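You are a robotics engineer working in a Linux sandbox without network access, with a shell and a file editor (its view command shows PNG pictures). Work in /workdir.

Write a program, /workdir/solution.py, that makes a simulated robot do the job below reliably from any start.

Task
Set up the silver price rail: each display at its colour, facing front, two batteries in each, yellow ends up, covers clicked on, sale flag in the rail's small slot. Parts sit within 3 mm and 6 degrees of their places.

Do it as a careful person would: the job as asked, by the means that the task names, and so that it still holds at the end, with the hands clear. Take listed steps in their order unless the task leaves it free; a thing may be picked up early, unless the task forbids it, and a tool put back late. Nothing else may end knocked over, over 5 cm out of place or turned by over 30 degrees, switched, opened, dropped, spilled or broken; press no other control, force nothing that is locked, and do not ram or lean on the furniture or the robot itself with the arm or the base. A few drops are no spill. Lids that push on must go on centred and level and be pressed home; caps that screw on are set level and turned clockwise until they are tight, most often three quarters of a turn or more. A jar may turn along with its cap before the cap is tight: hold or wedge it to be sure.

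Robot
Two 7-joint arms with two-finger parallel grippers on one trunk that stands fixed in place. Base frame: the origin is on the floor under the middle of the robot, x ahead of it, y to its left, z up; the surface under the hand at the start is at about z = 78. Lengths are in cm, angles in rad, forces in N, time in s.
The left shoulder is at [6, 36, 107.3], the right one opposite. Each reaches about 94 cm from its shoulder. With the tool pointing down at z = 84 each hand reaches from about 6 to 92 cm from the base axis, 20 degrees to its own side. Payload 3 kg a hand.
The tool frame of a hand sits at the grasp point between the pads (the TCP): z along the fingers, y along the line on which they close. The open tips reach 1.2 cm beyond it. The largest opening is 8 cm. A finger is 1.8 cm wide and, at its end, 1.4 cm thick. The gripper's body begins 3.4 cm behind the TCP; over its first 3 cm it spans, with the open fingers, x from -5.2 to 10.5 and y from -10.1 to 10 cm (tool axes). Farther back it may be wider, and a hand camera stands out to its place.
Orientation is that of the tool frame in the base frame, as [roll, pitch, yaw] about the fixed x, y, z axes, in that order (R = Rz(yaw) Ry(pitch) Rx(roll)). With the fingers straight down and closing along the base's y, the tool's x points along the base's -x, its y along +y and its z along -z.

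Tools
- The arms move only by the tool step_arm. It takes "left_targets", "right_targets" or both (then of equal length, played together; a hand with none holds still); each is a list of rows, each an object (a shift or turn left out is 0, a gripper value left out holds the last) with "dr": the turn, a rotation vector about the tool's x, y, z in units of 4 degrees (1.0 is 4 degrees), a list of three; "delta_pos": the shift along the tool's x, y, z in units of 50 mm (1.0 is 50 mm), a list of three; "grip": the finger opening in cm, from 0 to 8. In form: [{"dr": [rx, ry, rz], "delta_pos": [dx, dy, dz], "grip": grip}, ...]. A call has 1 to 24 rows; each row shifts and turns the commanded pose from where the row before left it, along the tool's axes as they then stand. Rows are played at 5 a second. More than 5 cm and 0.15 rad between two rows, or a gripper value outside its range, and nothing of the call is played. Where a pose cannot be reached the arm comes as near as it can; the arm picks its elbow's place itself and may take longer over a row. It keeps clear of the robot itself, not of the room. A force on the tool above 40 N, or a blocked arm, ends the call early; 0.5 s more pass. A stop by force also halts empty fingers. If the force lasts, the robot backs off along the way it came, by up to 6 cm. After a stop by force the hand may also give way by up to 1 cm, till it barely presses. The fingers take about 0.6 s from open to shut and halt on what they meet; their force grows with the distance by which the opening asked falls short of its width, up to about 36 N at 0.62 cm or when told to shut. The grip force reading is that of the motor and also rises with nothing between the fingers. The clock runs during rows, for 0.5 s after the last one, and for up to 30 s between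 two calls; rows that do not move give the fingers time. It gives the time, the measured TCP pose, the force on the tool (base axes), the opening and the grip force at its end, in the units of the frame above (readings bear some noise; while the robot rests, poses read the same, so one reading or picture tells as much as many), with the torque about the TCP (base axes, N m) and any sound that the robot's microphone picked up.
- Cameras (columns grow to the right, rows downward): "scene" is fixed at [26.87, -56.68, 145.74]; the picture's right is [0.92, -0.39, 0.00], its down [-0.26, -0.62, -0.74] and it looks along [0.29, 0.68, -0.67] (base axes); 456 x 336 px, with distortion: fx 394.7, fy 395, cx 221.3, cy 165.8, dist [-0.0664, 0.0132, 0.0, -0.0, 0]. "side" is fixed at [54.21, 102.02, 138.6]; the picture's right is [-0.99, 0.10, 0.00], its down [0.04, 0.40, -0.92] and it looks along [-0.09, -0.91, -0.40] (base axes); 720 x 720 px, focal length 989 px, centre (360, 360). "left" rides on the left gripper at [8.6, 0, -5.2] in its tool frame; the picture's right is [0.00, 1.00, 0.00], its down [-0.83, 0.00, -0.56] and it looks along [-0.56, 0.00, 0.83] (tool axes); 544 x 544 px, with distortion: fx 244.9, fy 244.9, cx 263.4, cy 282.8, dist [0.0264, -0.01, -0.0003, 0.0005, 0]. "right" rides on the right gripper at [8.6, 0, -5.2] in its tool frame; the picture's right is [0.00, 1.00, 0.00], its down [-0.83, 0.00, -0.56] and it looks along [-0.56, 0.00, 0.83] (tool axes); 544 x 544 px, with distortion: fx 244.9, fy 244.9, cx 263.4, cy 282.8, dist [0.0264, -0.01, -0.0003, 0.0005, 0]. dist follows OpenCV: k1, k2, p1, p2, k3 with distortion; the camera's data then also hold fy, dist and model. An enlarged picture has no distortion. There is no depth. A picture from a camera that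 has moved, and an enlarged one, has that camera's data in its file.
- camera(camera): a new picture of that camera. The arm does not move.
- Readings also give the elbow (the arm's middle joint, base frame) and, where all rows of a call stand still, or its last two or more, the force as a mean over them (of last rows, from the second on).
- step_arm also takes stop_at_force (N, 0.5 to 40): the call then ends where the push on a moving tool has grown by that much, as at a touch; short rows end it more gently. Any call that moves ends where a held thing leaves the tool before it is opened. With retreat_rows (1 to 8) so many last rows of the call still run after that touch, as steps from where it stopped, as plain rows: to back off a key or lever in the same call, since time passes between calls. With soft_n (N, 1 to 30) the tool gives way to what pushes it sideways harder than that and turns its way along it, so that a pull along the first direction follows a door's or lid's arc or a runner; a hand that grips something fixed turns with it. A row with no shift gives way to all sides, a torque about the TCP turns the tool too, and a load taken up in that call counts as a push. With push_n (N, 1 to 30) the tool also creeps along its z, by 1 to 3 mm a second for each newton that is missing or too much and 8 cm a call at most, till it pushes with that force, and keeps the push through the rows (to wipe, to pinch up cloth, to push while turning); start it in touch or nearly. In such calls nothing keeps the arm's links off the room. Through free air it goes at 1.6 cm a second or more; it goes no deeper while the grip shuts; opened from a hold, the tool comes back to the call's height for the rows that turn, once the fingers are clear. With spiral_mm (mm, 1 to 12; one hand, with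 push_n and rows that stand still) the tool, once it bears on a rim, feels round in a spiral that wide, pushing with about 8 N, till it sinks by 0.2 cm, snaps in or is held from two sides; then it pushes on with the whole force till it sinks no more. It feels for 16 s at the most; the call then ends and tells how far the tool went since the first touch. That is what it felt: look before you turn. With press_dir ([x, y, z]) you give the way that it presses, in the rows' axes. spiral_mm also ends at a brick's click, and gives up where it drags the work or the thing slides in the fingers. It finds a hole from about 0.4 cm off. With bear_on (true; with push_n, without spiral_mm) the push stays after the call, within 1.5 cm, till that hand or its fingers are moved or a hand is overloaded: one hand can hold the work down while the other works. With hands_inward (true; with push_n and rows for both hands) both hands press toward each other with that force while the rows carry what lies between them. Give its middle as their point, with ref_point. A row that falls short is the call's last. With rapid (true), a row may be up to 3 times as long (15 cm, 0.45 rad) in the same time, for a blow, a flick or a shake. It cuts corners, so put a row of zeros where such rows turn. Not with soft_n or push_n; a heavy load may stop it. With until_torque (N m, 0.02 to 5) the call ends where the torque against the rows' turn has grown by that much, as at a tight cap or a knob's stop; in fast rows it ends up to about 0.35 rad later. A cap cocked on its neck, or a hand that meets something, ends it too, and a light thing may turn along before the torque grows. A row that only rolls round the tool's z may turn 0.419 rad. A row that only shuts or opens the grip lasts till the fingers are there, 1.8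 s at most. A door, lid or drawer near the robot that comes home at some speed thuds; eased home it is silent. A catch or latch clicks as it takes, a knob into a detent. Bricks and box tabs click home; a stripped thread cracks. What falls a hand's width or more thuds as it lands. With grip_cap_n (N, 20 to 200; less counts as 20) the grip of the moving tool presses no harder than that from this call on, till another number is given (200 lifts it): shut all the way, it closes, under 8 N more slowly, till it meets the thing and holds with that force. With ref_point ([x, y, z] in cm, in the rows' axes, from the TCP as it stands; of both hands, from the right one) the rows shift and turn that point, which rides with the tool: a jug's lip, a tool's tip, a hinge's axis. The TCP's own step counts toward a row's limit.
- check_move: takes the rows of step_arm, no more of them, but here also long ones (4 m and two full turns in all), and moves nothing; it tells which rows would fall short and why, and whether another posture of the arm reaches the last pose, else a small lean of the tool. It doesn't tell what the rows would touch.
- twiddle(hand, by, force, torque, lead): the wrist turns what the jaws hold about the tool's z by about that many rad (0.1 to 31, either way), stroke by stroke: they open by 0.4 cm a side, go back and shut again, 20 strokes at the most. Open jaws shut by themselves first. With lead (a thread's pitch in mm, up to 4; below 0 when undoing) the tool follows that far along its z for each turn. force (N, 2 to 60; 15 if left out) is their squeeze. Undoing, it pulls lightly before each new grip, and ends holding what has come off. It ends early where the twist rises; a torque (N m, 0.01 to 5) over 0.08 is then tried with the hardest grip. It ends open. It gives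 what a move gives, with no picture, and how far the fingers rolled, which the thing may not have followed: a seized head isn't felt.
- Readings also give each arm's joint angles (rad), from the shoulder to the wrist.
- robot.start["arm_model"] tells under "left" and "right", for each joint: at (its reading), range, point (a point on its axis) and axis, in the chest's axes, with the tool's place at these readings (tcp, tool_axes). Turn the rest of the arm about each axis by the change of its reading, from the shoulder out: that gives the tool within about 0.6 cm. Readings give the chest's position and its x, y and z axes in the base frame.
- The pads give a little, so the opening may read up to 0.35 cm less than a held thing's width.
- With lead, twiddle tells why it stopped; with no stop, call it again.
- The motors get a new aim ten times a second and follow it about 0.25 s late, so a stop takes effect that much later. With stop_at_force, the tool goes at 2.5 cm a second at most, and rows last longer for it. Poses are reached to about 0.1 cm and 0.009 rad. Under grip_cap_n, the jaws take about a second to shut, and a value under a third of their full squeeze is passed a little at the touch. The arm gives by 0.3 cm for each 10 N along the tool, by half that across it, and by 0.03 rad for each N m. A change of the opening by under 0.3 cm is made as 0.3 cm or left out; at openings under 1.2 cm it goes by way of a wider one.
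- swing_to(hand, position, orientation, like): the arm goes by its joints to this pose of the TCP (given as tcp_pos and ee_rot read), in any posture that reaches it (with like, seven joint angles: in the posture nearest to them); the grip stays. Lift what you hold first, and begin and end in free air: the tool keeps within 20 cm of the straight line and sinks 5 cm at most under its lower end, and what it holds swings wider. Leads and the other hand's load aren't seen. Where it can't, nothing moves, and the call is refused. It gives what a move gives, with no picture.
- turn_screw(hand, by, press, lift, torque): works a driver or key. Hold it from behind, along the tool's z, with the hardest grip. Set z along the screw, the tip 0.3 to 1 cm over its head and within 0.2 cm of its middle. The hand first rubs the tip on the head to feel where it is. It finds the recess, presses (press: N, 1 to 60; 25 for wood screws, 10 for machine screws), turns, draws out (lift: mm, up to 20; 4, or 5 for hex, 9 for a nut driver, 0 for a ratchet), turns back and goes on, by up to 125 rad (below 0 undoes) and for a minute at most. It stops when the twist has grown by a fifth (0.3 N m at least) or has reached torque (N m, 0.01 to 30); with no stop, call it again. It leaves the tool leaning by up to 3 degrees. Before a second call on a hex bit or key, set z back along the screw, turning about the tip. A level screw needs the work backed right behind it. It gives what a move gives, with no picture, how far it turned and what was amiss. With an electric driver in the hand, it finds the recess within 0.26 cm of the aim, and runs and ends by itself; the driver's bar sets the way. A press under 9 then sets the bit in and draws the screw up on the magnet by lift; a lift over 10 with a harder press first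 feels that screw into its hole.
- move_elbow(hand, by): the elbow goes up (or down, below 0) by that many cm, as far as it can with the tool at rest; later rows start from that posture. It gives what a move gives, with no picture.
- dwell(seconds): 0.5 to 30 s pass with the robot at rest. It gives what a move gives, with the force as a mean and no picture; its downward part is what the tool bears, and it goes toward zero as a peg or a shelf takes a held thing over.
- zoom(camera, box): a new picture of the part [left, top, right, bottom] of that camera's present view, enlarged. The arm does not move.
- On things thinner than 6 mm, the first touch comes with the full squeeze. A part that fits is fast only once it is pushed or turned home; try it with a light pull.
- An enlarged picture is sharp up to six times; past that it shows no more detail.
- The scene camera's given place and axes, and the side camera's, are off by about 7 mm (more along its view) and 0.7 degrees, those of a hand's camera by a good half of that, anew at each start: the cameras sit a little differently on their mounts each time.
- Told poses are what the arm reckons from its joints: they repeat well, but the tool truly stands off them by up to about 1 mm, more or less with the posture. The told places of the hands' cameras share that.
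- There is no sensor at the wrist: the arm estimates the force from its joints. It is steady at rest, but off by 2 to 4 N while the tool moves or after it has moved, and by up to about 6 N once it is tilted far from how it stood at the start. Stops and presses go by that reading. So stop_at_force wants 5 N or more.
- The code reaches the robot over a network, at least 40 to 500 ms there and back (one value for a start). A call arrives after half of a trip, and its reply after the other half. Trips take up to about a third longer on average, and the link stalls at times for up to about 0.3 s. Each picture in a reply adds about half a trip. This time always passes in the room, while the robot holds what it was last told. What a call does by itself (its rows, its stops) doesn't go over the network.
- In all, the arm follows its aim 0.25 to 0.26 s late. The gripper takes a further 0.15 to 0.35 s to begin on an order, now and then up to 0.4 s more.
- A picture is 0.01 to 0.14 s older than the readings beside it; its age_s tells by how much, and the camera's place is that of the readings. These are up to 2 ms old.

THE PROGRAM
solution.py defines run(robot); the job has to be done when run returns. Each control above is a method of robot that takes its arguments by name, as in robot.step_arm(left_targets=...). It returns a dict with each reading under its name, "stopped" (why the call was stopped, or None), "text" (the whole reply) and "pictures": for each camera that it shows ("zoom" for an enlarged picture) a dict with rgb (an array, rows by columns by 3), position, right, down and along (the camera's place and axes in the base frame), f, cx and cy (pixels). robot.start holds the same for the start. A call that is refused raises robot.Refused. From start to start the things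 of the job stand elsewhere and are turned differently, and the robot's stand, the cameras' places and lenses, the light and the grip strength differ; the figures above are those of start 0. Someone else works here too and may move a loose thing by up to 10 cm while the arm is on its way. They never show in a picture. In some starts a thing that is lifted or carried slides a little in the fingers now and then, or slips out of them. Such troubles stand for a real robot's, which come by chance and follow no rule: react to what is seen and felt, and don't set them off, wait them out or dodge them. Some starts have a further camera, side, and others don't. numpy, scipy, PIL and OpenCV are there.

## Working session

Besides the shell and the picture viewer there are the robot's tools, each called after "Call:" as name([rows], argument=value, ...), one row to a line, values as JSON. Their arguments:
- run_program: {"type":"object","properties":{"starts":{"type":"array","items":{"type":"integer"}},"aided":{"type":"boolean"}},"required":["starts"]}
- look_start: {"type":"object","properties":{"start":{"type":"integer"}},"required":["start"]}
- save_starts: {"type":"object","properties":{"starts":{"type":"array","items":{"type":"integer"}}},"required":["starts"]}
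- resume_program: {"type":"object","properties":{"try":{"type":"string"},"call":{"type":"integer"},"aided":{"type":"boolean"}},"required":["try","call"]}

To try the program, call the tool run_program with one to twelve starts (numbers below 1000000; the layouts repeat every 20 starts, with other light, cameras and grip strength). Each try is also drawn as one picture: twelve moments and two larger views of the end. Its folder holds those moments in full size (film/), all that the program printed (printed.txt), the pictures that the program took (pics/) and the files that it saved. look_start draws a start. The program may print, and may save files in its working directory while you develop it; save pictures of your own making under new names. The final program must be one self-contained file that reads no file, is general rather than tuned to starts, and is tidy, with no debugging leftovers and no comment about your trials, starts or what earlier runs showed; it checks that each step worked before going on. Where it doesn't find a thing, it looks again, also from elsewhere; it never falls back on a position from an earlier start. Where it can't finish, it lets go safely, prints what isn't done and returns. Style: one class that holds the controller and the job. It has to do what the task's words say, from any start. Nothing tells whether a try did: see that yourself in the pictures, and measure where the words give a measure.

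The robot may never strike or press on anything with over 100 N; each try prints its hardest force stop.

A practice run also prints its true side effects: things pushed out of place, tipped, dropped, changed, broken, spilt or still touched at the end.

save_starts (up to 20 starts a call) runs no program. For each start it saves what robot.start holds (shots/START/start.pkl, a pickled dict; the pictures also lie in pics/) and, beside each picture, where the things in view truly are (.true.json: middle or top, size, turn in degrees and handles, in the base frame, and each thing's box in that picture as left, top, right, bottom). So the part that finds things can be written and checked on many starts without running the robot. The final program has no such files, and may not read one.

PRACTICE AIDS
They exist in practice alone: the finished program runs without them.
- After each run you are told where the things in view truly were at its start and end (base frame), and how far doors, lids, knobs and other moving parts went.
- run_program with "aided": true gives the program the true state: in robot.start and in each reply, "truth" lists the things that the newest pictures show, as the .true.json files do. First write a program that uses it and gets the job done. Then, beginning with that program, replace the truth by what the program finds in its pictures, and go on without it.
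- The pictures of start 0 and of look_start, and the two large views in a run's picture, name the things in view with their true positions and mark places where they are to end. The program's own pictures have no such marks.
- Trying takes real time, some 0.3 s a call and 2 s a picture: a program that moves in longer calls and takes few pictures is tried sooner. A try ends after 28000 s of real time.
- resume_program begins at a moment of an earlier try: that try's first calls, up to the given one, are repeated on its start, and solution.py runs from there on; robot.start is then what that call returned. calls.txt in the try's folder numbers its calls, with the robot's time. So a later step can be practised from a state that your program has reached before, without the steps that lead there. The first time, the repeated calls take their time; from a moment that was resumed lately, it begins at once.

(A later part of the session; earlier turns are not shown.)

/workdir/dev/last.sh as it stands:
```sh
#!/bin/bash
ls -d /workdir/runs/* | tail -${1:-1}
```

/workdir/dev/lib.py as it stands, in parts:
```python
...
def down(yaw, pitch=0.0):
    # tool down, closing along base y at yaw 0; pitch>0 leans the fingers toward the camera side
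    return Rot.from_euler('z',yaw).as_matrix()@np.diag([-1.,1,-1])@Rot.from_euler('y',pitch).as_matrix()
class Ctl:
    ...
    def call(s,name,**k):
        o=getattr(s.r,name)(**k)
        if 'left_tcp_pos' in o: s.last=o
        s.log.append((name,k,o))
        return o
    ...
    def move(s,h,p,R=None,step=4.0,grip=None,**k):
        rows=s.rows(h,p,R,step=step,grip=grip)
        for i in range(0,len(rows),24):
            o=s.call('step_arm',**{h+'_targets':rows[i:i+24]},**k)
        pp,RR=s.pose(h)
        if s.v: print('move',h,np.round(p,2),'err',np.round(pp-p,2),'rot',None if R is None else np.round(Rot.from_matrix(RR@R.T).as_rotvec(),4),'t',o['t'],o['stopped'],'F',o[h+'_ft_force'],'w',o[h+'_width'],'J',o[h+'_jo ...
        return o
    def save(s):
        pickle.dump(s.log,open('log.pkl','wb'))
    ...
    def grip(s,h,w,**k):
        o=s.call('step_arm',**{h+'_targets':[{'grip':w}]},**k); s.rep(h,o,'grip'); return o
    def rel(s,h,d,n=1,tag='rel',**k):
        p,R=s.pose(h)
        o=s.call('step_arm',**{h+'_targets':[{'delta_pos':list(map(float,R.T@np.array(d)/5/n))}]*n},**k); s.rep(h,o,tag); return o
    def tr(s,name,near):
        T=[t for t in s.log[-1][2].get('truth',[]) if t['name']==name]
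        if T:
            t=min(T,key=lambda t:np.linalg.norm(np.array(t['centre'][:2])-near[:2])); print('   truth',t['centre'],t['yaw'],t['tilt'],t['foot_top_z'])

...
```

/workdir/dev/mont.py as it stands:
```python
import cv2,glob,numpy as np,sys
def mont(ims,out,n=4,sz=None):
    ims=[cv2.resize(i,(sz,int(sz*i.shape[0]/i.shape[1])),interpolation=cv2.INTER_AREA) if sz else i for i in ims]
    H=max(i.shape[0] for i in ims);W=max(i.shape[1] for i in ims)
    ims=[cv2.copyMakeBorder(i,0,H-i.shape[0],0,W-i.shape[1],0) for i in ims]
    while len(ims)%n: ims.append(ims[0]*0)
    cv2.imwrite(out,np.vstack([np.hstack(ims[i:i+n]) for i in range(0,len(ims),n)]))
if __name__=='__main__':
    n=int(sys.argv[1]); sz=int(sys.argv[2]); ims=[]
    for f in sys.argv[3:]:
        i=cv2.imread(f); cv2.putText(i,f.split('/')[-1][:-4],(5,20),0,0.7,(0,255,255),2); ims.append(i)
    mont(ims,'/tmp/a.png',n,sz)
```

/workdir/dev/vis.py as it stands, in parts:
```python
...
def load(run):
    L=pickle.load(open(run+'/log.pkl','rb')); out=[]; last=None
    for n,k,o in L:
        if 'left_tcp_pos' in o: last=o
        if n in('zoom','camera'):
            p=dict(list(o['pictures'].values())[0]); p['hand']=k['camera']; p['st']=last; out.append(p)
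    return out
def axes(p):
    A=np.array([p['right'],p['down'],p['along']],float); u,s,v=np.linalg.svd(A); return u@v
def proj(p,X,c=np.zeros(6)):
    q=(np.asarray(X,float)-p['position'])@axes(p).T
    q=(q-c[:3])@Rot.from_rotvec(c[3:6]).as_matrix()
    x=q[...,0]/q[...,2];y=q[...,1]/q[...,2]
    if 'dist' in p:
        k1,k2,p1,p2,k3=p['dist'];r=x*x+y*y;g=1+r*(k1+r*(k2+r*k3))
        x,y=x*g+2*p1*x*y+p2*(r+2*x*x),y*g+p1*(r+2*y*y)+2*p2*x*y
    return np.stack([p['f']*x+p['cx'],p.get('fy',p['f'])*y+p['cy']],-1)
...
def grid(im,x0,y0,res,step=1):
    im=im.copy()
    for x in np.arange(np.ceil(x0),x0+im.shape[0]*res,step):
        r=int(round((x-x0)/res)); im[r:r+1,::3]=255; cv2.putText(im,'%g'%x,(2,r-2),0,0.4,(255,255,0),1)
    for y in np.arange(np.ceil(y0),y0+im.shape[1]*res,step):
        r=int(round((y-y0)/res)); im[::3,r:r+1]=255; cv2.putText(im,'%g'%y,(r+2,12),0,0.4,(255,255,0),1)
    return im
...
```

View /tmp/a.png

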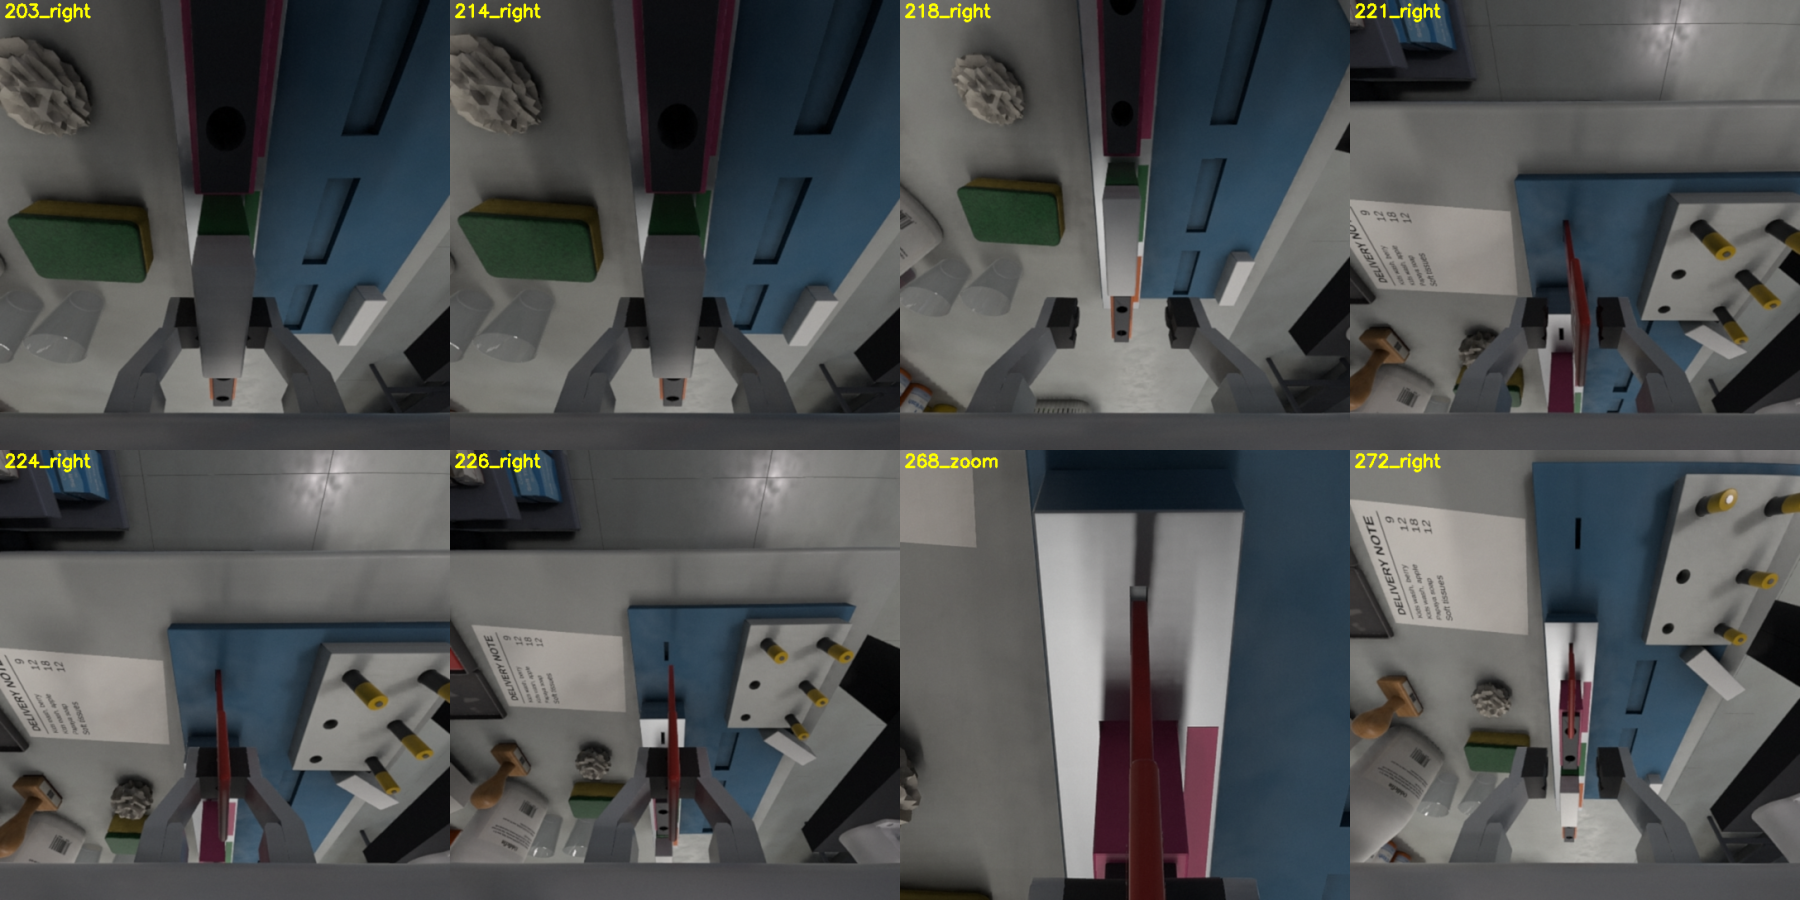

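```bash
cd /workdir; cat > dev/e1.py <<'E'
def run(robot):
    c=Ctl(robot)
    h='right'; Y=down(np.pi/2); Z=down(0); c.v=False
    c.move(h,[62.5,3.5,89.62],Y); c.v=True
    c.rel(h,[0,0,-1.5],6,stop_at_force=6)
    c.call('camera',camera=h); c.tr('battery cover',[62.5,3.5])
    c.rel(h,[0,0,-1.0],4)
    for i in range(12):
        o=c.rel(h,[0,0,-.15],1)
        if o[h+'_ft_force'][2]>36 or o['stopped']: break
    c.call('camera',camera=h); c.tr('battery cover',[62.5,3.5]);c.tr('price display',[62.5,3.5])
    c.rel(h,[0,0,2],3)
    c.grip(h,4.5)
    c.rel(h,[0,0,6],3)
    c.call('camera',camera=h); c.tr('battery cover',[62.5,3.5]);c.tr('price display',[62.5,3.5])
    c.save()
E
cat dev/lib.py dev/e1.py > solution.py
```

```text
(no output)
```

Call:
resume_program(try="011_start0", call=161, aided=true)

```text
start 0: the program ran to its end; ended at 236 s after 17 calls; force stops 0; side effects: none; picture: runs/014_start0/film.png
truly, at the start (base frame, cm): price display middle [53.5, 4.1, 82.0], turned -90.0 degrees; battery middle [53.0, -16.0, 81.9], turned -90.0 degrees; battery middle [53.0, -20.5, 81.9], turned -90.0 degrees; price display middle [53.5, -7.3, 82.0], turned -90.0 degrees; battery middle [53.0, -25.0, 81.9], turned -90.0 degrees; battery middle [48.0, -16.0, 81.9], turned -90.0 degrees; price display middle [53.5, 15.5, 82.0], turned -90.0 degrees; battery middle [48.0, -20.5, 81.9], turned -90.0 degrees; battery middle [48.0, -25.0, 81.9], turned -90.0 degrees; sale flag middle [61.8, -23.5, 83.6], turned -90.0 degrees; battery cover middle [47.5, 4.1, 80.4], turned -90.0 degrees; battery cover middle [46.1, -10.5, 80.4], turned 142.0 degrees; battery cover middle [47.5, 15.5, 80.4], turned -90.0 degrees; delivery note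 middle [74.4, -20.0, 78.0], turned -95.0 degrees; parts board middle [55.2, -3.5, 79.6], turned -90.0 degrees; crumpled paper middle [73.1, -5.6, 79.6]
truly, at the end (base frame, cm): price display middle [62.5, 13.5, 84.4], turned -90.0 degrees; battery middle [62.5, 1.5, 86.6], turned -90.0 degrees; battery middle [62.5, 5.6, 86.6], turned -90.0 degrees; price display middle [62.5, 3.5, 84.4], turned -90.0 degrees; battery middle [53.0, -25.0, 81.9], turned -90.0 degrees; battery middle [48.0, -16.0, 81.9], turned -90.0 degrees; price display middle [62.5, -6.5, 84.4], turned -90.0 degrees; battery middle [48.0, -20.5, 81.9], turned -90.0 degrees; battery middle [48.0, -25.0, 81.9], turned -90.0 degrees; sale flag middle [61.6, -23.5, 83.6], turned -90.0 degrees; battery cover middle [62.5, 3.5, 88.2], turned -90.0 degrees; battery cover middle [46.1, -10.5, 80.4], turned 142.0 degrees; battery cover middle [47.5, 15.5, 80.4], turned -90.0 degrees; price rail middle [62.5, 1.0, 80.9], turned -90.0 degrees; sponge middle [74.0, 5.5, 79.6]; parts board middle [55.3, -3.5, 79.6], turned -90.0 degrees
   rel [62.55, 3.53, 88.77] [3.14, -0.002, -1.573] F [-0.6, -0.4, 1.7] T [0.18, -0.13, 0.08] w 2.2 36.0 t 220.3 stopped in row 6 (right hand): the force on the tool changed {}
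   truth [62.6, 3.6, 88.3] -90.0 0 [87.3, 89.3]
   rel [62.6, 3.53, 88.72] [-3.14, 0.0, -1.571] F [-3.4, -2.0, 19.3] T [0.07, 0.2, 0.16] w 2.2 36.2 t 222.4  {}
   rel [62.61, 3.51, 88.64] [-3.142, 0.0, -1.571] F [-4.6, -3.2, 18.0] T [0.08, 0.21, 0.19] w 2.2 35.4 t 223.4  {'heard': 'snap'}
   rel [62.62, 3.51, 88.64] [-3.142, 0.0, -1.571] F [-5.8, -3.9, 23.0] T [0.05, 0.33, 0.2] w 2.2 36.3 t 224.3  {}
   rel [62.62, 3.51, 88.64] [-3.142, 0.0, -1.571] F [-5.6, -4.2, 24.3] T [0.04, 0.3, 0.21] w 2.2 35.9 t 225.3  {}
   rel [62.63, 3.52, 88.63] [-3.142, 0.0, -1.571] F [-6.9, -5.4, 28.0] T [0.07, 0.34, 0.2] w 2.2 36.0 t 226.3  {}
   rel [62.65, 3.52, 88.63] [-3.142, 0.002, -1.571] F [-7.6, -6.0, 29.9] T [0.06, 0.37, 0.2] w 2.2 36.2 t 227.3  {}
   rel [62.65, 3.52, 88.62] [-3.14, 0.002, -1.573] F [-7.2, -7.3, 33.4] T [0.06, 0.33, 0.22] w 2.2 36.0 t 228.3  {}
   rel [62.68, 3.54, 88.61] [-3.14, 0.002, -1.573] F [-9.3, -7.4, 35.2] T [0.05, 0.34, 0.2] w 2.2 36.4 t 229.3  {}
   rel [62.68, 3.54, 88.61] [-3.138, 0.002, -1.573] F [-8.2, -8.1, 36.8] T [0.06, 0.33, 0.21] w 2.2 35.8 t 230.3  {}
   truth [62.6, 3.6, 88.2] -90.0 1 [87.2, 89.2]
   truth [62.6, 3.6, 84.4] -90.0 1 [81.0, 87.8]
   rel [62.61, 3.5, 88.63] [-3.138, 0.002, -1.573] F [2.1, 0.3, 2.5] T [0.22, -0.07, 0.14] w 2.2 36.5 t 232.3  {}
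   grip [62.58, 3.49, 88.51] [-3.141, -0.007, -1.573] F [0.8, -0.4, -0.6] T [0.16, -0.01, 0.02] w 4.5 0.1 t 233.6  {}
   rel [62.59, 3.46, 94.5] [-3.141, -0.007, -1.573] F [0.4, 1.5, -1.3] T [-0.07, 0.04, -0.03] w 4.5 0.0 t 235.0  {}
   truth [62.5, 3.5, 88.2] -90.0 0 [87.2, 89.2]
   truth [62.5, 3.5, 84.4] -90.0 0 [81.0, 87.8]
```

```bash
cd /workdir
cd dev; cat > fit2.py <<'E'
from vis import *
from mont import mont
c=np.array([-0.1668,-0.0371,-0.3963,-0.0006,-0.005,0.0027])
P=load('../runs/003_start0'); Q=load('../runs/009_start0')
def plane(p,O,A,B,ra,rb,res):
    a=np.arange(*ra,res);b=np.arange(*rb,res)
    X=np.array(O)+a[:,None,None]*np.array(A)+b[None,:,None]*np.array(B)
    uv=proj(p,X,c).astype(np.float32)-0.5
    im=cv2.remap(p['rgb'],uv[...,0],uv[...,1],cv2.INTER_LINEAR)
    return grid(np.clip(im*1.6,0,255).astype(np.uint8),ra[0],rb[0],res)[...,::-1]
t=np.radians(2.3)
a=plane(P[5],[61.82,-23.5,78.2],[-np.sin(t),0,np.cos(t)],[0,1,0],(0,11.5),(-3.2,3.2),0.015)
def toolplane(p,x):
    Rm=np.array([[0,1,0],[-.8271,0,-.562],[-.562,0,.8271]]); R=axes(p).T@Rm; t=p['position']-R@[8.6,0,-5.2]
    return plane(p,t+R[:,0]*x,R[:,2],R[:,1],(-2,5),(-3,3),0.01)
b=toolplane(Q[2],0.9); d=toolplane(Q[2],0.25+.525)
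print(Q[2]['st']['right_width'])
e=plane(P[3],[52.4,-7.3,78.6],[0,0,1],[0,1,0],(0,7.5),(-4.6,4.6),0.015)
mont([np.ascontiguousarray(i) for i in (a,b,d,e)],'/tmp/a.png',4)
E
python3 fit2.py
```

```text
0.93
```

View /tmp/a.png

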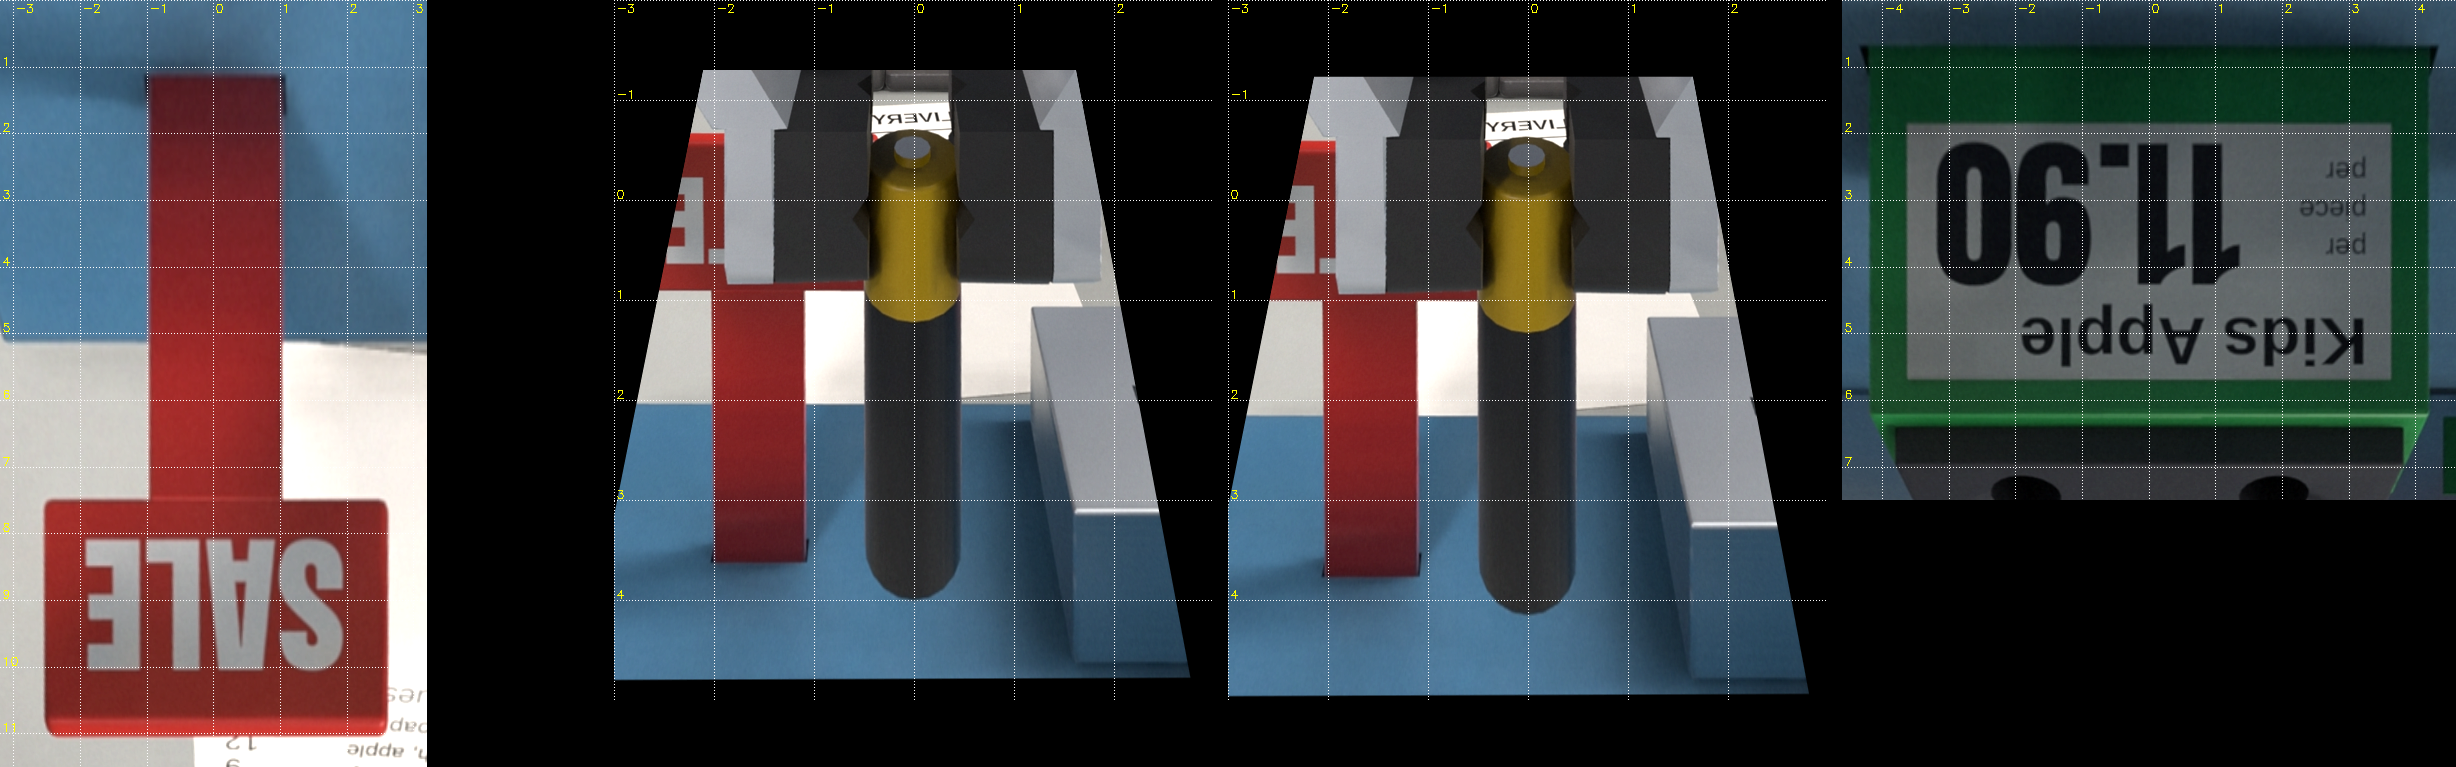

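```bash
cd /workdir && ls && ls dev runs && cat dev/lib.py && cat dev/vis.py
```

```text
dev
pics
runs
shots
solution.py
start0
dev:
chk.py
e1.py
fit1.py
fit2.py
last.sh
lib.py
mont.py
vis.py

runs:
002_start0
003_start0
004_start0
005_start0
006_start0
007_start0
008_start0
009_start0
010_start0
011_start0
012_start0
013_start0
014_start0
import numpy as np, pickle, json
from scipy.spatial.transform import Rotation as Rot
def down(yaw, pitch=0.0):
    # tool down, closing along base y at yaw 0; pitch>0 leans the fingers toward the camera side
    return Rot.from_euler('z',yaw).as_matrix()@np.diag([-1.,1,-1])@Rot.from_euler('y',pitch).as_matrix()
class Ctl:
    def __init__(s,robot):
        s.r=robot; s.last=robot.start; s.log=[]; s.v=True
    def pose(s,h):
        return np.array(s.last[h+'_tcp_pos'],float), Rot.from_euler('xyz',s.last[h+'_ee_rot']).as_matrix()
    def call(s,name,**k):
        o=getattr(s.r,name)(**k)
        if 'left_tcp_pos' in o: s.last=o
        s.log.append((name,k,o))
        return o
    def rows(s,h,p,R,step=4.0,turn=0.14,grip=None):
        p0,R0=s.pose(h)
        if R is None: R=R0
        p=np.array(p,float)
        rv=Rot.from_matrix(R0.T@R).as_rotvec()
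        n=int(max(1,np.ceil(np.linalg.norm(p-p0)/step),np.ceil(np.linalg.norm(rv)/turn)))
        out=[];Rc=R0
        for i in range(n):
            row={'delta_pos':list(map(float,Rc.T@(p-p0)/n/5)),'dr':list(map(float,rv/n/np.radians(4)))}
            if grip is not None: row['grip']=grip
            out.append(row); Rc=Rc@Rot.from_rotvec(rv/n).as_matrix()
        return out
    def move(s,h,p,R=None,step=4.0,grip=None,**k):
        rows=s.rows(h,p,R,step=step,grip=grip)
        for i in range(0,len(rows),24):
            o=s.call('step_arm',**{h+'_targets':rows[i:i+24]},**k)
        pp,RR=s.pose(h)
        if s.v: print('move',h,np.round(p,2),'err',np.round(pp-p,2),'rot',None if R is None else np.round(Rot.from_matrix(RR@R.T).as_rotvec(),4),'t',o['t'],o['stopped'],'F',o[h+'_ft_force'],'w',o[h+'_width'],'J',o[h+'_joint angles'],list(o.get('pictures',{})))
        return o
    def save(s):
        pickle.dump(s.log,open('log.pkl','wb'))
    def shot(s,h,pt,span,name=None):
        """zoom on a world point; span in cm"""
        p,R=s.pose(h)
        st=s.r.start['pictures'][h] if h in s.r.start.get('pictures',{}) else {'f':244.9,'cx':263.4,'cy':282.8}
        C=p+R@np.array([8.6,0,-5.2]); ax=np.array([[0,1,0],[-.8271,0,-.562],[-.562,0,.8271]])@R.T
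        q=ax@(np.array(pt,float)-C); u=st['cx']+st['f']*q[0]/q[2]; v=st['cy']+st['f']*q[1]/q[2]
        w=float(np.clip(st['f']*span/q[2],91,544))
        l=float(np.clip(u-w/2,0,544-w)); t=float(np.clip(v-w/2,0,544-w))
        return s.call('zoom',camera=h,box=[int(l),int(t),int(l)+int(w),int(t)+int(w)])
    def rep(s,h,o,tag):
        extra={k:v for k,v in o.items() if not k.startswith(('left','right','chest','stopped')) and k not in('text','t','truth','pictures','stopped')}
        if s.v: print('  ',tag,o[h+'_tcp_pos'],o[h+'_ee_rot'],'F',o[h+'_ft_force'],'T',o[h+'_wrist_torque'],'w',o[h+'_width'],o[h+'_grasp_force'],'t',o['t'],(o['stopped'] or '')[:60],extra)
    def grip(s,h,w,**k):
        o=s.call('step_arm',**{h+'_targets':[{'grip':w}]},**k); s.rep(h,o,'grip'); return o
    def rel(s,h,d,n=1,tag='rel',**k):
        p,R=s.pose(h)
        o=s.call('step_arm',**{h+'_targets':[{'delta_pos':list(map(float,R.T@np.array(d)/5/n))}]*n},**k); s.rep(h,o,tag); return o
    def tr(s,name,near):
        T=[t for t in s.log[-1][2].get('truth',[]) if t['name']==name]
        if T:
            t=min(T,key=lambda t:np.linalg.norm(np.array(t['centre'][:2])-near[:2])); print('   truth',t['centre'],t['yaw'],t['tilt'],t['foot_top_z'])

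    def probe(s,h,Y,p,offs,depth,F=8):
        """p: tcp with the part 0.3 above the rim"""
        s.v=False
        for d in offs:
            s.move(h,np.array(p)+[d[0],d[1],0],Y); a,_=s.pose(h)
            o=s.rel(h,[0,0,-depth-.3],4,stop_at_force=F); b,_=s.pose(h)
            print('  probe',d,'at',np.round(a-p,2)[:2],'end',np.round(b-p,2)[:2],'sunk %.2f'%(p[2]-.3-b[2]),'F',o[h+'_ft_force'],'T',o[h+'_wrist_torque'],bool(o['stopped']),o[h+'_width'])
            s.move(h,[b[0],b[1],p[2]],Y)
        s.v=True
import numpy as np, cv2, pickle
from scipy.spatial.transform import Rotation as Rot
def load(run):
    L=pickle.load(open(run+'/log.pkl','rb')); out=[]; last=None
    for n,k,o in L:
        if 'left_tcp_pos' in o: last=o
        if n in('zoom','camera'):
            p=dict(list(o['pictures'].values())[0]); p['hand']=k['camera']; p['st']=last; out.append(p)
    return out
def axes(p):
    A=np.array([p['right'],p['down'],p['along']],float); u,s,v=np.linalg.svd(A); return u@v
def proj(p,X,c=np.zeros(6)):
    q=(np.asarray(X,float)-p['position'])@axes(p).T
    q=(q-c[:3])@Rot.from_rotvec(c[3:6]).as_matrix()
    x=q[...,0]/q[...,2];y=q[...,1]/q[...,2]
    if 'dist' in p:
        k1,k2,p1,p2,k3=p['dist'];r=x*x+y*y;g=1+r*(k1+r*(k2+r*k3))
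        x,y=x*g+2*p1*x*y+p2*(r+2*x*x),y*g+p1*(r+2*y*y)+2*p2*x*y
    return np.stack([p['f']*x+p['cx'],p.get('fy',p['f'])*y+p['cy']],-1)
def ortho(p,x0,x1,y0,y1,z,res,c=np.zeros(6)):
    xs=np.arange(x0,x1,res);ys=np.arange(y0,y1,res)
    X=np.stack(np.broadcast_arrays(xs[:,None],ys[None,:],z),-1)
    uv=proj(p,X,c).astype(np.float32)-0.5
    return cv2.remap(p['rgb'],uv[...,0],uv[...,1],cv2.INTER_LINEAR)
def grid(im,x0,y0,res,step=1):
    im=im.copy()
    for x in np.arange(np.ceil(x0),x0+im.shape[0]*res,step):
        r=int(round((x-x0)/res)); im[r:r+1,::3]=255; cv2.putText(im,'%g'%x,(2,r-2),0,0.4,(255,255,0),1)
    for y in np.arange(np.ceil(y0),y0+im.shape[1]*res,step):
        r=int(round((y-y0)/res)); im[::3,r:r+1]=255; cv2.putText(im,'%g'%y,(r+2,12),0,0.4,(255,255,0),1)
    return im
def seg(a,b,n,m=0.12):
    a=np.array(a,float);b=np.array(b,float);t=np.linspace(m,1-m,n)[:,None]
    return np.hstack([a+t*(b-a),np.tile((b-a)/np.linalg.norm(b-a),(n,1))])
def rect(cx,cy,z,w,l,nw=4,nl=10,sides='0123'):
    c=[(cx-w/2,cy-l/2,z),(cx+w/2,cy-l/2,z),(cx+w/2,cy+l/2,z),(cx-w/2,cy+l/2,z)]
    return np.vstack([seg(c[i],c[(i+1)%4],nl if i%2 else nw) for i in range(4) if str(i) in sides])
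def circ(cx,cy,z,d,n=16):
    a=np.arange(n)*2*np.pi/n
    return np.c_[cx+d/2*np.cos(a),cy+d/2*np.sin(a),np.full(n,z),-np.sin(a),np.cos(a),0*a]
def measure(p,E,c,rad_cm):
    uv=proj(p,E[:,:3],c);t=proj(p,E[:,:3]+0.01*E[:,3:6],c)-uv
    t/=np.linalg.norm(t,axis=1,keepdims=True);n=np.c_[-t[:,1],t[:,0]]
    d=(E[:,:3]-p['position'])@axes(p)[2]
    R=np.clip(rad_cm*p['f']/np.maximum(d,1),2,30)
    s=np.arange(-32,32.1,0.5)
    if 'lin' not in p: p['lin']=cv2.GaussianBlur((p['rgb']/255.).astype(np.float32)**2.2,(0,0),0.8)
    prof=0
    for k in(-2,-1,0,1,2):
        q=(uv[:,None]+s[None,:,None]*n[:,None]+k*t[:,None]-0.5).astype(np.float32)
        prof=prof+cv2.remap(p['lin'],q[...,0],q[...,1],cv2.INTER_LINEAR,borderMode=cv2.BORDER_REPLICATE)/5
    g=np.linalg.norm(prof[:,2:]-prof[:,:-2],axis=2);s=s[1:-1]
    gm=np.where(abs(s)[None]<=R[:,None],g,0);i=np.clip(gm.argmax(1),1,len(s)-2);r=np.arange(len(i))
    a,b,cc=g[r,i-1],g[r,i],g[r,i+1]
    off=s[i]+0.25*(a-cc)/np.minimum(a-2*b+cc,-1e-9)
    ok=(b>=a)&(b>=cc)&(b>0.04*np.linalg.norm(prof[r,i],axis=1))&(d>3)&(uv>6).all(1)&(uv<538).all(1)
    return uv+off[:,None]*n,n,ok,d/p['f']
```

View /workdir/start0/pics/000_scene.png

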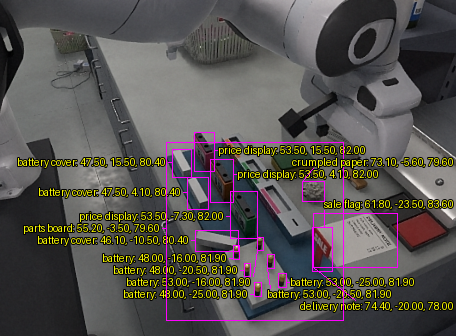

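View /workdir/start0/pics/000_right.png

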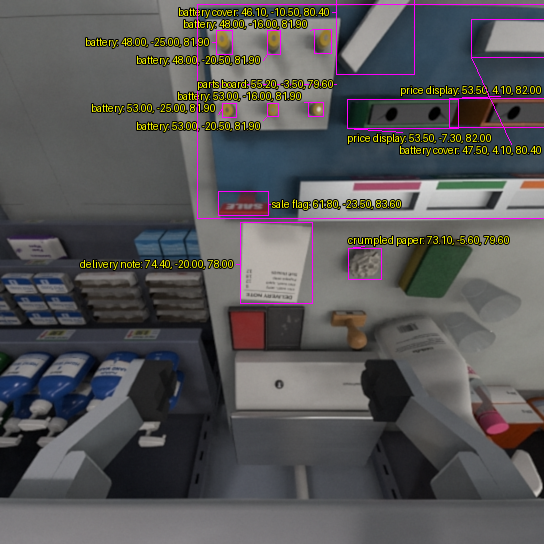

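```bash
cd /workdir && cat dev/fit2.py && cat dev/e1.py && cat dev/mont.py && for r in runs/*; do echo $r $(ls $r/pics 2>/dev/null | wc -l); done; cat shots/3/pics/000_right.true.json | head -60
```

```text
from vis import *
from mont import mont
c=np.array([-0.1668,-0.0371,-0.3963,-0.0006,-0.005,0.0027])
P=load('../runs/003_start0'); Q=load('../runs/009_start0')
def plane(p,O,A,B,ra,rb,res):
    a=np.arange(*ra,res);b=np.arange(*rb,res)
    X=np.array(O)+a[:,None,None]*np.array(A)+b[None,:,None]*np.array(B)
    uv=proj(p,X,c).astype(np.float32)-0.5
    im=cv2.remap(p['rgb'],uv[...,0],uv[...,1],cv2.INTER_LINEAR)
    return grid(np.clip(im*1.6,0,255).astype(np.uint8),ra[0],rb[0],res)[...,::-1]
t=np.radians(2.3)
a=plane(P[5],[61.82,-23.5,78.2],[-np.sin(t),0,np.cos(t)],[0,1,0],(0,11.5),(-3.2,3.2),0.015)
def toolplane(p,x):
    Rm=np.array([[0,1,0],[-.8271,0,-.562],[-.562,0,.8271]]); R=axes(p).T@Rm; t=p['position']-R@[8.6,0,-5.2]
    return plane(p,t+R[:,0]*x,R[:,2],R[:,1],(-2,5),(-3,3),0.01)
b=toolplane(Q[2],0.9); d=toolplane(Q[2],0.25+.525)
print(Q[2]['st']['right_width'])
e=plane(P[3],[52.4,-7.3,78.6],[0,0,1],[0,1,0],(0,7.5),(-4.6,4.6),0.015)
mont([np.ascontiguousarray(i) for i in (a,b,d,e)],'/tmp/a.png',4)
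def run(robot):
    c=Ctl(robot)
    h='right'; Y=down(np.pi/2); Z=down(0); c.v=False
    c.move(h,[62.5,3.5,89.62],Y); c.v=True
    c.rel(h,[0,0,-1.5],6,stop_at_force=6)
    c.call('camera',camera=h); c.tr('battery cover',[62.5,3.5])
    c.rel(h,[0,0,-1.0],4)
    for i in range(12):
        o=c.rel(h,[0,0,-.15],1)
        if o[h+'_ft_force'][2]>36 or o['stopped']: break
    c.call('camera',camera=h); c.tr('battery cover',[62.5,3.5]);c.tr('price display',[62.5,3.5])
    c.rel(h,[0,0,2],3)
    c.grip(h,4.5)
    c.rel(h,[0,0,6],3)
    c.call('camera',camera=h); c.tr('battery cover',[62.5,3.5]);c.tr('price display',[62.5,3.5])
    c.save()
import cv2,glob,numpy as np,sys
def mont(ims,out,n=4,sz=None):
    ims=[cv2.resize(i,(sz,int(sz*i.shape[0]/i.shape[1])),interpolation=cv2.INTER_AREA) if sz else i for i in ims]
    H=max(i.shape[0] for i in ims);W=max(i.shape[1] for i in ims)
    ims=[cv2.copyMakeBorder(i,0,H-i.shape[0],0,W-i.shape[1],0) for i in ims]
    while len(ims)%n: ims.append(ims[0]*0)
    cv2.imwrite(out,np.vstack([np.hstack(ims[i:i+n]) for i in range(0,len(ims),n)]))
if __name__=='__main__':
    n=int(sys.argv[1]); sz=int(sys.argv[2]); ims=[]
    for f in sys.argv[3:]:
        i=cv2.imread(f); cv2.putText(i,f.split('/')[-1][:-4],(5,20),0,0.7,(0,255,255),2); ims.append(i)
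    mont(ims,'/tmp/a.png',n,sz)
runs/002_start0 30
runs/003_start0 40
runs/004_start0 8
runs/005_start0 64
runs/006_start0 20
runs/007_start0 12
runs/008_start0 10
runs/009_start0 16
runs/010_start0 14
runs/011_start0 6
runs/012_start0 0
runs/013_start0 16
runs/014_start0 6
{"time_s": 0.0, "things": [{"name": "price display", "centre": [48.5, 4.1, 82.0], "size": [8.4, 2.2, 6.8], "yaw": -90.0, "tilt": 0, "foot_top_z": [78.6, 85.4], "box": [434, 46, 551, 80]}, {"name": "battery", "centre": [48.0, -16.0, 81.9], "size": [1.0, 1.0, 4.4], "yaw": -90.0, "tilt": 0, "foot_top_z": [79.7, 84.1], "box": [306, 48, 320, 66]}, {"name": "battery", "centre": [48.0, -20.5, 81.9], "size": [1.0, 1.0, 4.4], "yaw": -90.0, "tilt": 0, "foot_top_z": [79.7, 84.1], "box": [267, 48, 277, 66]}, {"name": "price display", "centre": [48.5, -7.3, 82.0], "size": [8.4, 2.2, 6.8], "yaw": -90.0, "tilt": 0, "foot_top_z": [78.6, 85.4], "box": [342, 45, 444, 80]}, {"name": "battery", "centre": [48.0, -25.0, 81.9], "size": [1.0, 1.0, 4.4], "yaw": -90.0, "tilt": 0, "foot_top_z": [79.7, 84.1], "box": [225, 47, 237, 66]}, {"name": "battery", "centre": [43.0, -16.0, 81.9], "size": [1.0, 1.0, 4.4], "yaw": -90.0, "tilt": 0, "foot_top_z": [79.7, 84.1], "box": [311, -6, 322, 3]}, {"name": "price display", "centre": [48.5, 15.5, 82.0], "size": [8.4, 2.2, 6.8], "yaw": -90.0, "tilt": 0, "foot_top_z": [78.6, 85.4], "box": [525, 59, 551, 81]}, {"name": "battery", "centre": [43.0, -20.5, 81.9], "size": [1.0, 1.0, 4.4], "yaw": -90.0, "tilt": 0, "foot_top_z": [79.7, 84.1], "box": [268, -6, 278, 2]}, {"name": "battery", "centre": [43.0, -25.0, 81.9], "size": [1.0, 1.0, 4.4], "yaw": -90.0, "tilt": 0, "foot_top_z": [79.7, 84.1], "box": [224, -6, 235, 2]}, {"name": "sale flag", "centre": [56.8, -23.5, 83.6], "size": [5.2, 0.4, 10.8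], "yaw": -90.0, "tilt": 2, "foot_top_z": [78.2, 89.0], "box": [221, 146, 268, 156]}, {"name": "battery cover", "centre": [44.1, 1.8, 80.4], "size": [8.4, 2.2, 2.0], "yaw": 104.0, "tilt": 0, "foot_top_z": [79.4, 81.4], "box": [431, -6, 527, 42]}, {"name": "battery cover", "centre": [44.2, -9.9, 80.4], "size": [8.4, 2.2, 2.0], "yaw": 87.0, "tilt": 0, "foot_top_z": [79.4, 81.4], "box": [329, -6, 416, 32]}, {"name": "battery cover", "centre": [42.5, 15.5, 80.4], "size": [8.4, 2.2, 2.0], "yaw": -90.0, "tilt": 0, "foot_top_z": [79.4, 81.4]}, {"name": "spray bottle trigger", "centre": [84.8, 2.0, 100.5], "handles": [[85.0, 1.4, 100.0]], "moves": "turns", "axis": [0.94, 0.34, 0.0], "pivot": [84.6, 2.4, 102.8], "now": -0.0, "shut_open": [0.0, 20.0], "box": [423, 380, 451, 410]}, {"name": "delivery note", "centre": [69.4, -20.0, 78.0], "size": [10.5, 14.8, 0.0], "yaw": -95.0, "tilt": 0, "foot_top_z": [78.0, 78.0], "box": [240, 180, 309, 265]}, {"name": "crumpled paper", "centre": [68.1, -5.6, 79.6], "corners": [[70.3, -6.6, 79.5], [69.6, -3.9, 79.9], [66.0, -4.2, 79.6], [66.6, -7.2, 79.6]], "top_z": 81.6, "box": [342, 208, 374, 238]}]}
```

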